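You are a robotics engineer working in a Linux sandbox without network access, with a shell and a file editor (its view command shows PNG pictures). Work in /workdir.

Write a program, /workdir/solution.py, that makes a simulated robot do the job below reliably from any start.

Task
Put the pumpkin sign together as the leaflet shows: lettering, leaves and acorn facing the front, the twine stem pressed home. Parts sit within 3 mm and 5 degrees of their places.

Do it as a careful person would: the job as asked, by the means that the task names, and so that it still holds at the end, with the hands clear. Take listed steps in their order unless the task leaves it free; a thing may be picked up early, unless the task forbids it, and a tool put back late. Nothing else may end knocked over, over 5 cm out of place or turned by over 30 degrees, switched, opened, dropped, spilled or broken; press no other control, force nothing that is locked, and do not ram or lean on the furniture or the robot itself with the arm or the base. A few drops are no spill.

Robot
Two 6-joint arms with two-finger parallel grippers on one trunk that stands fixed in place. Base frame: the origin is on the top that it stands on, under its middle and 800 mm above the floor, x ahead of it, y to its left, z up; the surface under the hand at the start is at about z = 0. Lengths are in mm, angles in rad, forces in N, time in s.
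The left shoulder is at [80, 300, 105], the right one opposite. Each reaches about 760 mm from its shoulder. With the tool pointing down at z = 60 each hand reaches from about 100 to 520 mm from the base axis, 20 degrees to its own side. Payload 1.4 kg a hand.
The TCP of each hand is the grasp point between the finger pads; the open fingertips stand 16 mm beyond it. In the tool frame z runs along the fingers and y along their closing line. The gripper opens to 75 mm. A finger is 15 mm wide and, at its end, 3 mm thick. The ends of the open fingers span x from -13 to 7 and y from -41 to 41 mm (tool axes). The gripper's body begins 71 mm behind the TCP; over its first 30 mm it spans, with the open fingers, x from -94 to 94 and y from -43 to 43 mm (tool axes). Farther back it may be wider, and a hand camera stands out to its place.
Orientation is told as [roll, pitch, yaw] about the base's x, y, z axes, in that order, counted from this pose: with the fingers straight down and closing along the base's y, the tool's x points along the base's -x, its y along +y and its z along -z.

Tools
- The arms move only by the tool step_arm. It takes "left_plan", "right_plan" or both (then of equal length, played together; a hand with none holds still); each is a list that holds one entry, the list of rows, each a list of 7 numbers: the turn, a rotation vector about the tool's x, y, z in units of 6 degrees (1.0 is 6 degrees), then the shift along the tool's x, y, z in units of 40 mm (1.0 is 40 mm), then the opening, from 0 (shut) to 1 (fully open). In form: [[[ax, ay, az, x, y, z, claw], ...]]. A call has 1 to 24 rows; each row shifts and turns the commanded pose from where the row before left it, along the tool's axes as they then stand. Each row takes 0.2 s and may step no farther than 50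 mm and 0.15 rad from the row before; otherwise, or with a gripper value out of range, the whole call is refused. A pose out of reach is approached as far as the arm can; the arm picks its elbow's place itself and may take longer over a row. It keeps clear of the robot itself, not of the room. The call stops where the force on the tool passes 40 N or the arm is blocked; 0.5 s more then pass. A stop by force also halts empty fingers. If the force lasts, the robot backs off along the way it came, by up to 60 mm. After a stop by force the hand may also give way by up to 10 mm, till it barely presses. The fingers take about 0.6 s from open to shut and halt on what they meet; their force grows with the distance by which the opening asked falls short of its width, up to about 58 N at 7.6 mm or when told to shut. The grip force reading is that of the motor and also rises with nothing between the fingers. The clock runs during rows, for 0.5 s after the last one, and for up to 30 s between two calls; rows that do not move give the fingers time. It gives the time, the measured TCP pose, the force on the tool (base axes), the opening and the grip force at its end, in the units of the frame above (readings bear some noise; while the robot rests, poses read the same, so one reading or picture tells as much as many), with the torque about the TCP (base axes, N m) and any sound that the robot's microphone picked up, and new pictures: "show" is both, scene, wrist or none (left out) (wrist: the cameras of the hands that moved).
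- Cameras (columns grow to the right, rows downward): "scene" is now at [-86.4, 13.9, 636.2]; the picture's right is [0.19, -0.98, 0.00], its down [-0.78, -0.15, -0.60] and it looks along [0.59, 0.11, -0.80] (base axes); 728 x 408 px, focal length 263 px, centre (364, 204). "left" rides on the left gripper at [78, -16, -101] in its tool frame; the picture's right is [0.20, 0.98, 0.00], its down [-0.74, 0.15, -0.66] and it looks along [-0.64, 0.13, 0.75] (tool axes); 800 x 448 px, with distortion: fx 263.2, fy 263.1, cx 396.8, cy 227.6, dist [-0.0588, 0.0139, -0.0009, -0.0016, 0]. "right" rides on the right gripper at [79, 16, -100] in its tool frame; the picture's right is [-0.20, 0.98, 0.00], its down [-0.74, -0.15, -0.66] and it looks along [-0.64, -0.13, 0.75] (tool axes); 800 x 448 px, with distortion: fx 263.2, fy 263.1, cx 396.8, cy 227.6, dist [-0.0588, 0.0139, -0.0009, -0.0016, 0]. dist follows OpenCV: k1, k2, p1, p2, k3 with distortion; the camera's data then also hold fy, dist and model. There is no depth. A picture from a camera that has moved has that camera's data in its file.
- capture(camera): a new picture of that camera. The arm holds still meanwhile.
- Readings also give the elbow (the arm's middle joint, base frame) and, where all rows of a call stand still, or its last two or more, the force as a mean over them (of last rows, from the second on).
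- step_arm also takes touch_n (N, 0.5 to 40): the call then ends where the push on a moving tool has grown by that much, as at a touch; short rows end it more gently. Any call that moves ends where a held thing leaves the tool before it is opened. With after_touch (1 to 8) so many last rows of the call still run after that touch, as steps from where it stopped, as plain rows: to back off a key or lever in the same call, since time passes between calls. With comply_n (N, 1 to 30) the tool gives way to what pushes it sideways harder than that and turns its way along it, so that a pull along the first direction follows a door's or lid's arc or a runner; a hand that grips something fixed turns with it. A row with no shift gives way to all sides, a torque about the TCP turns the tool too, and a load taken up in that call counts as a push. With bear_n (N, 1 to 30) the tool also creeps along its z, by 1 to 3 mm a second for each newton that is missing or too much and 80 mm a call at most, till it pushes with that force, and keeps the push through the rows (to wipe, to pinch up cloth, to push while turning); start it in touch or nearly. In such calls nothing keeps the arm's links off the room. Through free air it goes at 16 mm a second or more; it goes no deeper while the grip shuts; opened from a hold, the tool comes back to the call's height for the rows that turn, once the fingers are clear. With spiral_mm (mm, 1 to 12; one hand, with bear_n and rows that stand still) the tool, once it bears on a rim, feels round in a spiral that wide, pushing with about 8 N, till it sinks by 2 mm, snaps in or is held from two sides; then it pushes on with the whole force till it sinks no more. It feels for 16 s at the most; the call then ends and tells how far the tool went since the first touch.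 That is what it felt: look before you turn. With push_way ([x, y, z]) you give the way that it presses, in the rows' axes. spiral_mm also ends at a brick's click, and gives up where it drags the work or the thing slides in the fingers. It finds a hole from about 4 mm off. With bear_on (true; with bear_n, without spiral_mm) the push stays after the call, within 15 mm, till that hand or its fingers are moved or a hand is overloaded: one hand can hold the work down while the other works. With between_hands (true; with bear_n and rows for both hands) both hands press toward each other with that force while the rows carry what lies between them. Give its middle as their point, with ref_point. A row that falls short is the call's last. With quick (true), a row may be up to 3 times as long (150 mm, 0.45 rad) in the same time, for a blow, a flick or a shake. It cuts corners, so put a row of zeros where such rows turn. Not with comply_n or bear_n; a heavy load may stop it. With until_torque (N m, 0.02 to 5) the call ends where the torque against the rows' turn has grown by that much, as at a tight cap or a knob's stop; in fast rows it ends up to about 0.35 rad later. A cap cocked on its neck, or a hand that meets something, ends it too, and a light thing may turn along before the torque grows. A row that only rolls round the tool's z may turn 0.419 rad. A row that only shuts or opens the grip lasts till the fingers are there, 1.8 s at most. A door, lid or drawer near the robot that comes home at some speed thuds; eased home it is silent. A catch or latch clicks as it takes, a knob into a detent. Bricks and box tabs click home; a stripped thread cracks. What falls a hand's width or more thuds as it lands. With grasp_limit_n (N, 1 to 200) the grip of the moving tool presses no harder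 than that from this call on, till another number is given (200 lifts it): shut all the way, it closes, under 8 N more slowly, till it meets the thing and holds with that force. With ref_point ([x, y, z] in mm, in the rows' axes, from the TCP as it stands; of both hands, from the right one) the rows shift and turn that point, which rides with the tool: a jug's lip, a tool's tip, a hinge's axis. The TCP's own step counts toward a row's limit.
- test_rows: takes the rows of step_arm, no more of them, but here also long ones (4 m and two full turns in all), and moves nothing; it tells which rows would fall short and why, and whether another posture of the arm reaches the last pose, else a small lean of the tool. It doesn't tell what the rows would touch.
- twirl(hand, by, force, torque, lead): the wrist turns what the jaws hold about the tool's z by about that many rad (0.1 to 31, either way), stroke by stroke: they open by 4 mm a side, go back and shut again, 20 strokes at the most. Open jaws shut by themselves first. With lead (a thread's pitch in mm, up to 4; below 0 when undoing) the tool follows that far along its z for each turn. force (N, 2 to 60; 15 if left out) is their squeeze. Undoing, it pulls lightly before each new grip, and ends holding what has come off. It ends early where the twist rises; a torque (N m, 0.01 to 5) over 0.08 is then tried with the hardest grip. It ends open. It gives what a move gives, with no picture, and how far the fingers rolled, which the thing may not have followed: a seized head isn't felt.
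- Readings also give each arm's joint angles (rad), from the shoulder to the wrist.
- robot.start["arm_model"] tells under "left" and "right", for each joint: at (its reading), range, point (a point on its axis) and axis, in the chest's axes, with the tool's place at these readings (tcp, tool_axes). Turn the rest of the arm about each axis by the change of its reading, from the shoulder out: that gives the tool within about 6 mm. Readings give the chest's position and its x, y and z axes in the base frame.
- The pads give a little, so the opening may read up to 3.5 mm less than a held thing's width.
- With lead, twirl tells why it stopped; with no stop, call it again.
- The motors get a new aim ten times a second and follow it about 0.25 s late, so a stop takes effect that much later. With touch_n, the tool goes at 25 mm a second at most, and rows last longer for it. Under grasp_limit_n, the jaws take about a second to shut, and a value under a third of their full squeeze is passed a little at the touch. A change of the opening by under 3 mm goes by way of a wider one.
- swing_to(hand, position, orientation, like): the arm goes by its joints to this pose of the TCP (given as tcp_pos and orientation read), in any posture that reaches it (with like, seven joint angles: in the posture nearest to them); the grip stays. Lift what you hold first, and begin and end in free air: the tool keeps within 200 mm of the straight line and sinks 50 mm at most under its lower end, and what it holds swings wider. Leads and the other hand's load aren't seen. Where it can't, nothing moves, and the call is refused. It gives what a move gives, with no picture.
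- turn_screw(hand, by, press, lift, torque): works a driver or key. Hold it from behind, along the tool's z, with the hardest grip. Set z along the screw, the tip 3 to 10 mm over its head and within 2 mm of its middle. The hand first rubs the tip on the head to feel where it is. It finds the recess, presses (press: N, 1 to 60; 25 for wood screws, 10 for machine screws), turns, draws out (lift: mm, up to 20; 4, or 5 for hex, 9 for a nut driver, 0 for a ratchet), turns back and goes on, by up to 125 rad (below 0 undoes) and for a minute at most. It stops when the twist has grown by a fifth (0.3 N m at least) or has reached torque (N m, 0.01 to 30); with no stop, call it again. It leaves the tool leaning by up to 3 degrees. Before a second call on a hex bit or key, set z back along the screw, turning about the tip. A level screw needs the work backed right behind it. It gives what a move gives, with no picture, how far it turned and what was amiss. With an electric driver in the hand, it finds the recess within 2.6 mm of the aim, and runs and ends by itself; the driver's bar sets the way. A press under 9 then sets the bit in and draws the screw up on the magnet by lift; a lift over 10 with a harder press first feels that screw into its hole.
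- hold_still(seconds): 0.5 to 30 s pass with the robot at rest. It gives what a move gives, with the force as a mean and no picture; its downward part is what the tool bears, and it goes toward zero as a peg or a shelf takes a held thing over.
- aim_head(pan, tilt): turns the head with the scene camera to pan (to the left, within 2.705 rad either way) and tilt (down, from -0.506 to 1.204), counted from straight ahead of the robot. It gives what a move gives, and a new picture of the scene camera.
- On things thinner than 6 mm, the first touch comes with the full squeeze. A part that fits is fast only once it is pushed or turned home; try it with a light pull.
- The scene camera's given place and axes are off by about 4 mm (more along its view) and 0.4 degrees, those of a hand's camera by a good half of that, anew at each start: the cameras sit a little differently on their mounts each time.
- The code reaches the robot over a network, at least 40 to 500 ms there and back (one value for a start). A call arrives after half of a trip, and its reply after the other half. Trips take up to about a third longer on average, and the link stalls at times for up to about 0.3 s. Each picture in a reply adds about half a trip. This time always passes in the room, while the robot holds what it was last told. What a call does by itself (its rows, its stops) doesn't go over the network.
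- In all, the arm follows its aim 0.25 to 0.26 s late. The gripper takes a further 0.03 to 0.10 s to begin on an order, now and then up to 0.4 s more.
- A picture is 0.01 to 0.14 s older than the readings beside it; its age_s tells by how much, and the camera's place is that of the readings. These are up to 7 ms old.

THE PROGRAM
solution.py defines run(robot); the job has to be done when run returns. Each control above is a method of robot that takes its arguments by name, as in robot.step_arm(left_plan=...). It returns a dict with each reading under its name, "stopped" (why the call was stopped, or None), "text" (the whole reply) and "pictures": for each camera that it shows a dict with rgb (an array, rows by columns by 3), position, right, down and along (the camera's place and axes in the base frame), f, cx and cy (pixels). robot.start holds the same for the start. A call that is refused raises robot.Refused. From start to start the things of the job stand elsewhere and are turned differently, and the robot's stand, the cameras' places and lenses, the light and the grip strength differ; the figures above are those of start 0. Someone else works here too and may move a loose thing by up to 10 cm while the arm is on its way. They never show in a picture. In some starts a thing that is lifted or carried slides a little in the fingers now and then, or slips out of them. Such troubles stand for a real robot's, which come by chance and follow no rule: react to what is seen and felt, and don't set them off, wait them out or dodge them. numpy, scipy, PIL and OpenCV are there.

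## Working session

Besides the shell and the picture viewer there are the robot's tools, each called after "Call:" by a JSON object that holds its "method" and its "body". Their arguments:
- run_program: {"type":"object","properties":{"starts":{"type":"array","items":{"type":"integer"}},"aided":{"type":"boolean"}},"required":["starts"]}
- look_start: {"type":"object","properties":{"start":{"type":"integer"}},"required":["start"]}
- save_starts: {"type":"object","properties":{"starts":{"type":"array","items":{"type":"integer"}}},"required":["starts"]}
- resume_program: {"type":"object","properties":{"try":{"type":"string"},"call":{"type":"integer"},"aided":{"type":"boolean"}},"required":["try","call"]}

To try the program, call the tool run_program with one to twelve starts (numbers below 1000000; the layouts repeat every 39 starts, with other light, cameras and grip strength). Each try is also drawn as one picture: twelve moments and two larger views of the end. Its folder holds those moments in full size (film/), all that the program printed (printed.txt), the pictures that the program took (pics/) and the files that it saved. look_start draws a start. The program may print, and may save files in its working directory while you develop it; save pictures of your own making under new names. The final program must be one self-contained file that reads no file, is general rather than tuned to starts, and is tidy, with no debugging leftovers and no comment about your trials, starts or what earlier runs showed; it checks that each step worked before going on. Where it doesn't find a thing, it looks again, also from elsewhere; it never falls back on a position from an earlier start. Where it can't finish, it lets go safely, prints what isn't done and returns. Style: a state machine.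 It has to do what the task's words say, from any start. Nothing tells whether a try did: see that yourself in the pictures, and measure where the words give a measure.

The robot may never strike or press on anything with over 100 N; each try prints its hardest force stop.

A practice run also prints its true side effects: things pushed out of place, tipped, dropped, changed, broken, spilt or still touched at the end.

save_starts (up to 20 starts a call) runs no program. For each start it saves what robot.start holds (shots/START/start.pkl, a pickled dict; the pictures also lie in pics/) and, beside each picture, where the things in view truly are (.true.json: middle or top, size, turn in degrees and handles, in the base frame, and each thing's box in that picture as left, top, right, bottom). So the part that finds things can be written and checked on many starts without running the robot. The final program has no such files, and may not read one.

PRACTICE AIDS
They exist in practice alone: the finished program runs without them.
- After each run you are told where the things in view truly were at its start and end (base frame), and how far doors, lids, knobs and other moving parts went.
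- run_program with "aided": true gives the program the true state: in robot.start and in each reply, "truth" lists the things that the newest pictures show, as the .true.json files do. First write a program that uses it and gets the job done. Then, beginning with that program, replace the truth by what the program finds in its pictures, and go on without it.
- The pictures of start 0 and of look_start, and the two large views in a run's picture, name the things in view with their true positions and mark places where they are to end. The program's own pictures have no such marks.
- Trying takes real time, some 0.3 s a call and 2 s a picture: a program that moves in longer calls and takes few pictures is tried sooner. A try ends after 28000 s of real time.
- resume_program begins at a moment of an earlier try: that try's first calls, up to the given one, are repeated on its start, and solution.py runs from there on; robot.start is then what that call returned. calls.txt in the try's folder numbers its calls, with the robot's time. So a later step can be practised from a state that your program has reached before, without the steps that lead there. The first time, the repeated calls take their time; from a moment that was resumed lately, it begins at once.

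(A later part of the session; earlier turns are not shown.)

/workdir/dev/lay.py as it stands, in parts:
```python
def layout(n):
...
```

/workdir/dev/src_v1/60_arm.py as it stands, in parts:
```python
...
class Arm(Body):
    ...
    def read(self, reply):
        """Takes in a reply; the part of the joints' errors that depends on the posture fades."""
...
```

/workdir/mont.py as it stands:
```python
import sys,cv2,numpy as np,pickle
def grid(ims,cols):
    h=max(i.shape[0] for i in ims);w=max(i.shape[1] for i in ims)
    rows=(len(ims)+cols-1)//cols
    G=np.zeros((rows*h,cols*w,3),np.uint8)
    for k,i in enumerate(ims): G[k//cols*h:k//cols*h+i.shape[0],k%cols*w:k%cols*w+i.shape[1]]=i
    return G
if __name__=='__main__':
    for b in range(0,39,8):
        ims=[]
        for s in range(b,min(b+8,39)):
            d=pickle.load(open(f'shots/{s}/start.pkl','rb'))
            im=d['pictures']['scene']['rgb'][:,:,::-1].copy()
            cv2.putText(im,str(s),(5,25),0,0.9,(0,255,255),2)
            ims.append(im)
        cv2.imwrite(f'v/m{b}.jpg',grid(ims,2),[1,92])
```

View /workdir/start0/pics/000_scene.png

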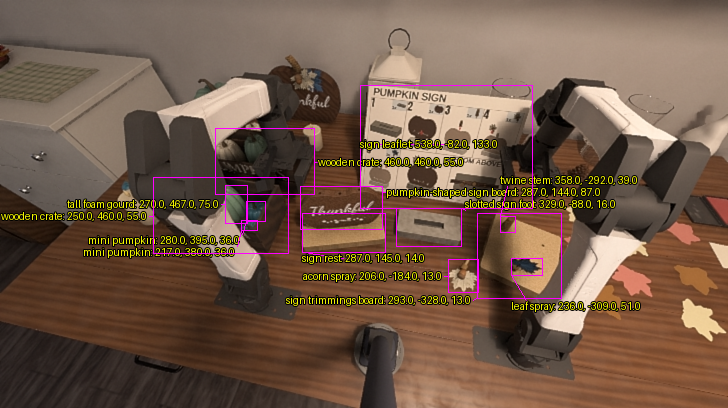

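View /workdir/runs/015_start12/film.png

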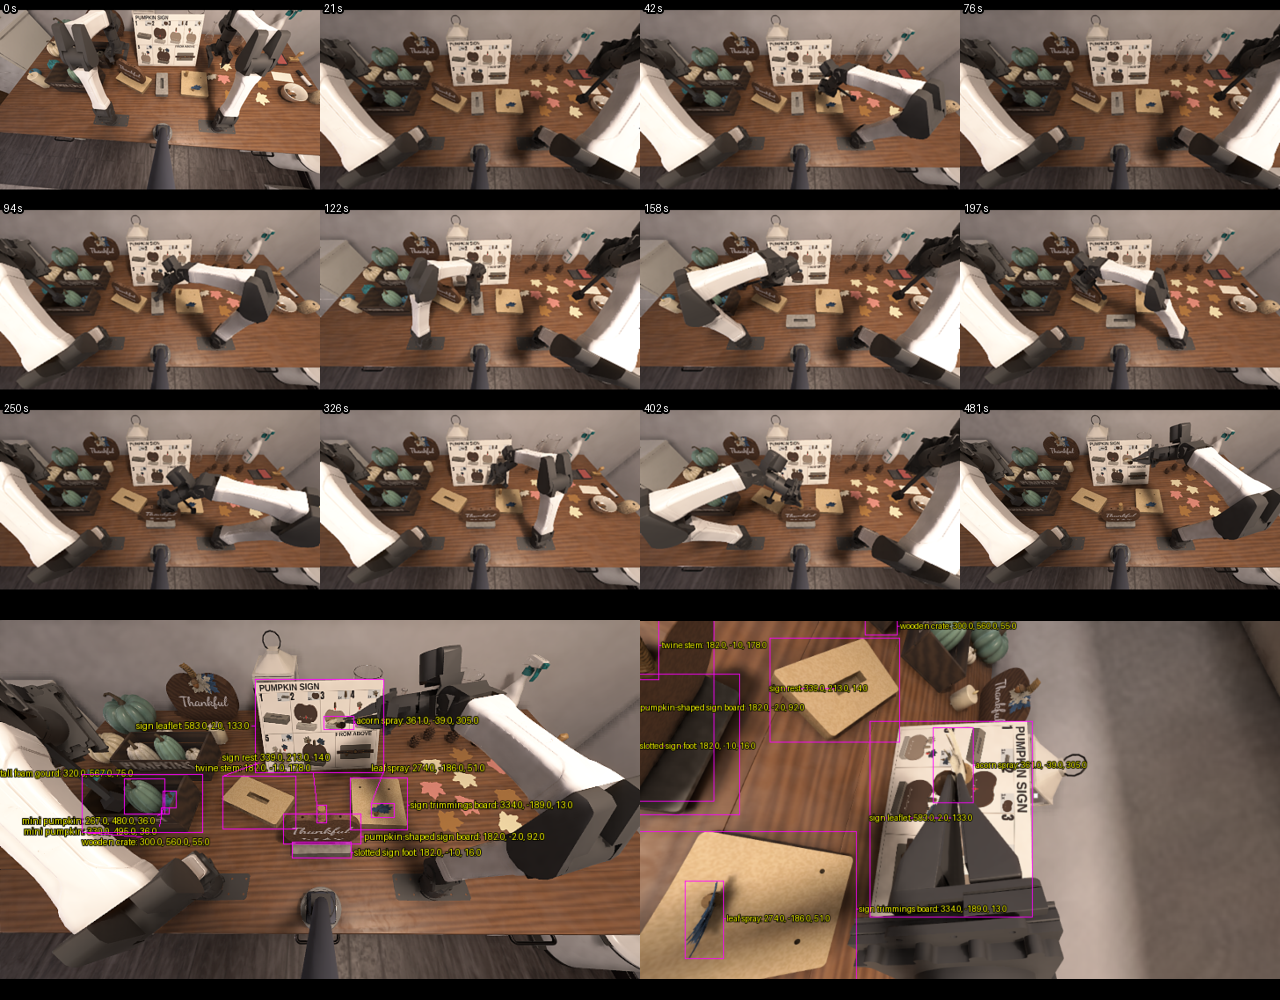

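```bash
cd /workdir && cat runs/015_start12/printed.txt; cat dev/common.py dev/lay.py dev/data.py dev/harness.py; python - <<'E'
exec(open('dev/replay.py').read()); exec(open('dev/harness.py').read()); exec(open('dev/data.py').read()); exec(open('dev/lay.py').read())
for n in range(39):
    T=layout(n); 
    def f(k):
        t=T.get(k)
        return '%4d %4d y%4d t%3d'%(t['centre'][0],t['centre'][1],t['yaw'],t['tilt']) if t else ' '*20
    print(n,'|'.join(f(k) for k in ('slotted sign foot','sign rest','sign trimmings board','acorn spray','twine stem','leaf spray','sign leaflet')))
E
```

```text
the acorn spray is not where it should be
real 763 cpu 53 {'aim_head': 3, 'step_arm': 443, 'hold_still': 133, 'capture': 132}
import sys,os,pickle,json,glob,time
os.environ.setdefault('OMP_NUM_THREADS','1');os.environ.setdefault('OPENBLAS_NUM_THREADS','1')
sys.path.insert(0,'/workdir')
for _f in sorted(glob.glob('/workdir/src/*.py')): exec(compile(open(_f).read(),_f,'exec'))
from mont import grid as grid_
np.set_printoptions(suppress=True,linewidth=170,precision=3)
def cam_T(p): return frame(Rotation.from_matrix(np.c_[p['right'],p['down'],p['along']]).as_matrix(),p['position'])
def read_T(r,h): return frame(Rotation.from_euler('xyz',r[h+'_orientation']).as_matrix()@FINGERS_DOWN,r[h+'_tcp_pos'])
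def Km(p): return np.array([[p['f'],0,p['cx']],[0,p.get('fy',p['f']),p['cy']],[0,0,1.]])
def proj_raw(p,P):
    x=P[...,0]/P[...,2];y=P[...,1]/P[...,2];k1,k2,p1,p2,_=p.get('dist',np.zeros(5));r=x*x+y*y;s=1+k1*r+k2*r*r
    return np.stack([(x*s+2*p1*x*y+p2*(r+2*x*x))*p['f']+p['cx'],(y*s+p1*(r+2*y*y)+2*p2*x*y)*p.get('fy',p['f'])+p['cy']],-1)
def ortho(p,Tcam,Tplane,xr,yr,res):
    u,v=np.meshgrid(np.arange(xr[0],xr[1],res),np.arange(yr[1],yr[0],-res))
    P=carry(inv(Tcam)@Tplane,np.c_[u.ravel(),v.ravel(),0*u.ravel()]); uv=proj_raw(p,P).astype('f4'); uv[P[:,2]<10]=-9
    uv=uv.reshape(u.shape+(2,)); return cv2.remap(p['rgb'],uv[...,0],uv[...,1],cv2.INTER_CUBIC)
def gam(im,g=.7): return (255*(np.clip(im,0,255)/255.)**g).astype('uint8')
def save(im,n='a'): cv2.imwrite(f'/workdir/v/{n}.jpg',np.ascontiguousarray(im[:,:,::-1]),[1,92])
def draw(view,rgb,things,z=2,crop=None,size=None,flip=True):
    im=cv2.resize(gam(rgb),None,fx=z,fy=z,interpolation=cv2.INTER_CUBIC); c=view.camera
    for t in things:
        if isinstance(t,tuple): mesh,T=t
        else:
            if not t.known: continue
            view.attend(t); mesh,T=t.shape,t.seen_from(c)[0]
        m=Marks(view,mesh,T,2.5/min(z,2)*1.5)
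        for u in (c.project(carry(T,m.places))+.5)*z-.5: cv2.circle(im,(int(round(u[0])),int(round(u[1]))),1 if z>2 else 0,(0,255,0),-1)
    if crop is not None:
        u=np.clip(c.project(carry(inv(c.pose()),crop))*z,np.array(size)/2,np.array(im.shape[1::-1])-np.array(size)/2); im=cv2.getRectSubPix(im,size,(float(int(u[0])),float(int(u[1]))))
    return np.ascontiguousarray(im[::-1,::-1]) if flip and c.parent else im
def log(*a): pass
def layout(n):
    T={}
    for f in sorted(glob.glob(f'/workdir/shots/{n}/pics/*true.json')):
        j=json.load(open(f)); j=j['things'] if isinstance(j,dict) else j
        for t in j: T[t['name']]=t
    for d in RUNS:
        if d.endswith(f'start{n}'): T.update(pickle.load(open(d+'/shots.pkl','rb'))[2])
    return T
exec(open('/workdir/dev/common.py').read()); exec(open('/workdir/dev/harness.py').read()); exec(open('/workdir/dev/collect.py').read())
RUNS=[d for d in sorted(glob.glob('/workdir/runs/01[01]_*')) if not d.endswith(('t11','t35'))]
class Fake: pass
def load(d):
    st,shots,truth=pickle.load(open(d+'/shots.pkl','rb')); f=Fake(); f.start=st; R=Rig(f)
    R.cams['scene']=Camera(R.belief,'scene',[p for t,n,r,p in shots if n=='scene'][0])
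    return R,shots,truth
import pickle, time
class Log:
    """dev: records every reply"""
    def __init__(s, robot):
        s.r = robot; s.log = [('start', {}, robot.start)]; s.start = robot.start; s.Refused = robot.Refused; s.notes = []
    def __getattr__(s, n):
        f = getattr(s.r, n)
        def g(**k):
            r = f(**k); s.log.append((n, k, r)); return r
        return g
    def save(s): pickle.dump(s.log, open('log.pkl', 'wb'))
NAMES={'slotted sign foot':'foot','pumpkin-shaped sign board':'board','sign rest':'rest','sign trimmings board':'tray','twine stem':'stem','leaf spray':'leaf spray','acorn spray':'acorn spray','sign leaflet':'leaflet'}
def truth_poses(things):
    out={}
    for t in things:
        n=NAMES.get(t['name'])
        if not n: continue
        c=np.array(t['centre']); y=math.radians(t['yaw'])
        if n in('foot','rest','tray'): out[n]=upright(c[0],c[1],0,y)
        elif n=='board': out[n]=upright(c[0],c[1],c[2]-80,y)
        elif n=='leaflet': out[n]=upright(c[0],c[1],0,y)@shift(0,-96,3)@turned(0,-LEAFLET_LEAN)
        elif n=='leaf spray': out[n]=upright(*c,y)@shift(-9.5,0,-26.5)
        elif n=='stem' and t['tilt']<10: out[n]=upright(*c,y)@shift(0,0,-14)
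        else: out[n]=upright(*c,y)@turned(0,math.pi/2)@shift(0,0,-20)
    return out
0  329  -88 y  90 t  0| 287  145 y -72 t  0| 293 -328 y-108 t  0| 206 -184 y  64 t 99| 358 -292 y -18 t  0| 236 -309 y-108 t  0| 538  -82 y -90 t  0
1  261 -110 y-165 t  0| 352  117 y-118 t  0| 313 -358 y -80 t  0| 459 -180 y  61 t 66| 352 -295 y  10 t  0| 254 -368 y -80 t  0| 588 -139 y -92 t  0
2  356  -35 y-179 t  0| 362  156 y-103 t  0| 305 -264 y -92 t  0| 325 -112 y 157 t 66| 443 -198 y  88 t 94| 245 -261 y -92 t  0|                    
3  286  -89 y-102 t  0| 318  147 y-126 t  0| 335 -315 y-104 t  0| 481 -320 y -58 t 99| 425 -202 y 164 t 94| 277 -301 y-104 t  0|                    
4  378   12 y  66 t  0| 374  244 y -97 t  0| 354 -251 y -80 t  0| 154 -121 y -72 t 73| 394 -188 y  10 t  0| 295 -261 y -80 t  0| 586   50 y -92 t  0
5  349  -81 y 171 t  0| 326  174 y-105 t  0| 337 -320 y-101 t  0| 307 -171 y 173 t 66| 429 -199 y 169 t 94| 278 -308 y-101 t  0|                    
6  212 -158 y-117 t  0| 282   69 y -96 t  0| 293 -381 y -82 t  0| 368 -228 y  61 t 66| 391 -248 y -42 t 94| 234 -390 y -82 t  0| 520 -136 y -89 t  0
7  387 -182 y -60 t  0| 339   61 y -91 t  0| 352 -383 y -92 t  0| 293 -549 y  71 t 73| 404 -330 y  -2 t  0| 292 -380 y -92 t  0| 587 -169 y -90 t  0
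8  206  -10 y 177 t  0| 322  209 y-116 t  0| 336 -205 y -66 t  0| 314 -357 y   1 t 73| 450  -79 y -77 t 94| 281 -229 y -66 t  0| 589  -14 y -90 t  0
9  264 -189 y 112 t  0| 251   67 y -87 t  0| 280 -398 y -89 t  0| 372 -509 y  99 t 73| 350 -255 y-174 t 94| 220 -399 y -89 t  0| 521  -63 y-100 t  0
10  219  136 y -67 t  0| 337  366 y -84 t  0| 332  -82 y -76 t  0| 355  106 y -27 t 73| 367  -17 y  14 t  0| 273  -96 y -76 t  0| 591  155 y -90 t  0
11  289  -39 y-174 t  0| 301  207 y-121 t  0| 350 -303 y -84 t  0| 261 -108 y 179 t 63| 394 -242 y   6 t  0| 290 -309 y -84 t  0|                    
12  313   22 y-177 t  0| 339  213 y-117 t  0| 334 -188 y -92 t  0| 401 -312 y -56 t 66| 386 -136 y  -2 t  0| 274 -186 y -92 t  0|                    
13  177  -65 y-178 t  0| 267  162 y -60 t  0| 293 -339 y -94 t  0| 285 -185 y -16 t 99| 376 -209 y  10 t 94| 234 -335 y -94 t  0| 525  -85 y -86 t  0
14  233  -86 y  14 t  0| 326  108 y -92 t  0| 356 -319 y -96 t  0| 231 -166 y 163 t 66| 412 -270 y  -6 t  0| 297 -312 y -96 t  0|                    
15  235    8 y 178 t  0| 317  234 y-103 t  0| 334 -258 y -94 t  0| 238 -121 y  34 t 73| 497 -205 y -95 t 94| 274 -253 y -94 t  0|                    
16  368 -162 y  95 t  0| 331   87 y -95 t  0| 350 -455 y -86 t  0| 203 -480 y  10 t 73| 396 -396 y   4 t  0| 290 -459 y -86 t  0| 567 -127 y -89 t  0
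17  283 -152 y-158 t  0|                    |                    | 194 -430 y -20 t 73| 397 -396 y  -3 t  0| 285 -445 y -93 t  0|                    
18  278   -9 y 172 t  0| 367  233 y-110 t  0| 353 -222 y -94 t  0| 497 -333 y-125 t 99| 406 -171 y  -4 t  0| 293 -218 y -94 t  0|                    
19  212  188 y 124 t  0| 286  437 y -92 t  0| 290  -55 y -90 t  0| 113  -41 y -55 t 73| 340    0 y   0 t  0| 230  -55 y -90 t  0| 504  138 y -90 t  0
20  253  217 y 123 t  0| 300  482 y -75 t  0| 303  -11 y -80 t  0| 595 -120 y  21 t 73| 343   52 y  10 t  0| 244  -21 y -80 t  0| 558  240 y -82 t  0
21  267  204 y-135 t  0| 307  465 y -86 t  0|                    | 188   19 y-115 t 73| 421  126 y -13 t 94| 293    3 y -98 t  0| 578  181 y -89 t  0
22  247  222 y-143 t  0| 312  459 y -83 t  0|                    | 200    5 y-168 t 66| 475    7 y -92 t 94| 265  -31 y -94 t  0| 587  279 y -92 t  0
23  210 -189 y  -4 t  0|                    | 282 -437 y -89 t  0| 341 -272 y-129 t 73| 331 -381 y   1 t  0|                    | 523 -164 y -92 t  0
24  182  -91 y-159 t  0|                    | 302 -375 y -82 t  0| 235 -221 y -81 t 73| 325 -229 y 178 t 94| 242 -383 y -82 t  0| 529 -111 y -90 t  0
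25  309 -160 y  -7 t  0|                    |                    | 545 -426 y  21 t 73| 464 -331 y-102 t 94| 247 -371 y -97 t  0|                    
26  203  -32 y -11 t  0| 343  258 y-106 t  0| 307 -229 y -93 t  0| 408  -48 y-171 t 66| 418  -99 y -34 t 94| 247 -226 y -93 t  0| 574   44 y -89 t  0
27  295  223 y 159 t  0| 302  438 y -78 t  0| 339  -10 y -88 t  0| 211    6 y -18 t 73| 430   79 y  74 t  1| 279  -12 y -88 t  0| 562  254 y -90 t  0
28  288 -224 y 157 t  0|                    | 298 -401 y -87 t  0| 304 -542 y   7 t 73| 346 -344 y   3 t  0| 238 -403 y -87 t  0|                    
29  233  141 y 147 t  0| 324  376 y -71 t  0| 315  -92 y -60 t  0| 429 -195 y  39 t 66| 359   78 y-121 t 94| 263 -121 y -60 t  0| 582   91 y -89 t  0
30  279   99 y-154 t  0| 339  353 y -78 t  0| 315 -105 y -77 t  0| 166  -20 y  84 t 99| 434   31 y  95 t 94| 256 -118 y -77 t  0| 574   85 y -95 t  0
31  371   39 y -29 t  0| 366  267 y -87 t  0| 356 -170 y -98 t  0| 216 -173 y  27 t 73| 413 -122 y  -8 t  0| 296 -162 y -98 t  0|                    
32  210   12 y  94 t  0| 338  204 y -86 t  0| 311 -243 y -63 t  0| 547 -382 y  43 t 73| 412 -139 y -67 t 94| 258 -270 y -63 t  0|                    
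33  167 -101 y -27 t  0| 285  128 y -83 t  0| 302 -330 y -79 t  0| 409 -394 y-149 t 37| 341 -266 y  11 t  0| 243 -341 y -79 t  0| 530  -56 y -92 t  0
34  230  -92 y 135 t  0| 339  152 y-112 t  0| 324 -296 y -88 t  0| 533 -378 y 170 t 73| 429 -153 y  -2 t 94| 264 -298 y -88 t  0| 559  -96 y -92 t  0
35  320   50 y 150 t  0| 378  274 y -90 t  0| 317 -162 y-101 t  0| 400 -352 y   8 t 73| 436 -112 y -94 t  0| 258 -151 y-101 t  0|                    
36  338  255 y -27 t  0| 308  477 y -97 t  0|                    | 496  -96 y -20 t 73| 341  104 y  14 t  0| 248   25 y -76 t  0| 579  206 y -88 t  0
37  239  218 y  22 t  0| 307  446 y-101 t  0|                    | 157  -62 y -91 t 73| 385  138 y 178 t 94| 300    3 y -87 t  0| 583  219 y -90 t  0
38  242  216 y  74 t  0| 308  460 y -64 t  0|                    | 179 -112 y-113 t 73| 390   50 y   0 t  0| 280   -5 y -90 t  0| 555  273 y -88 t  0
```

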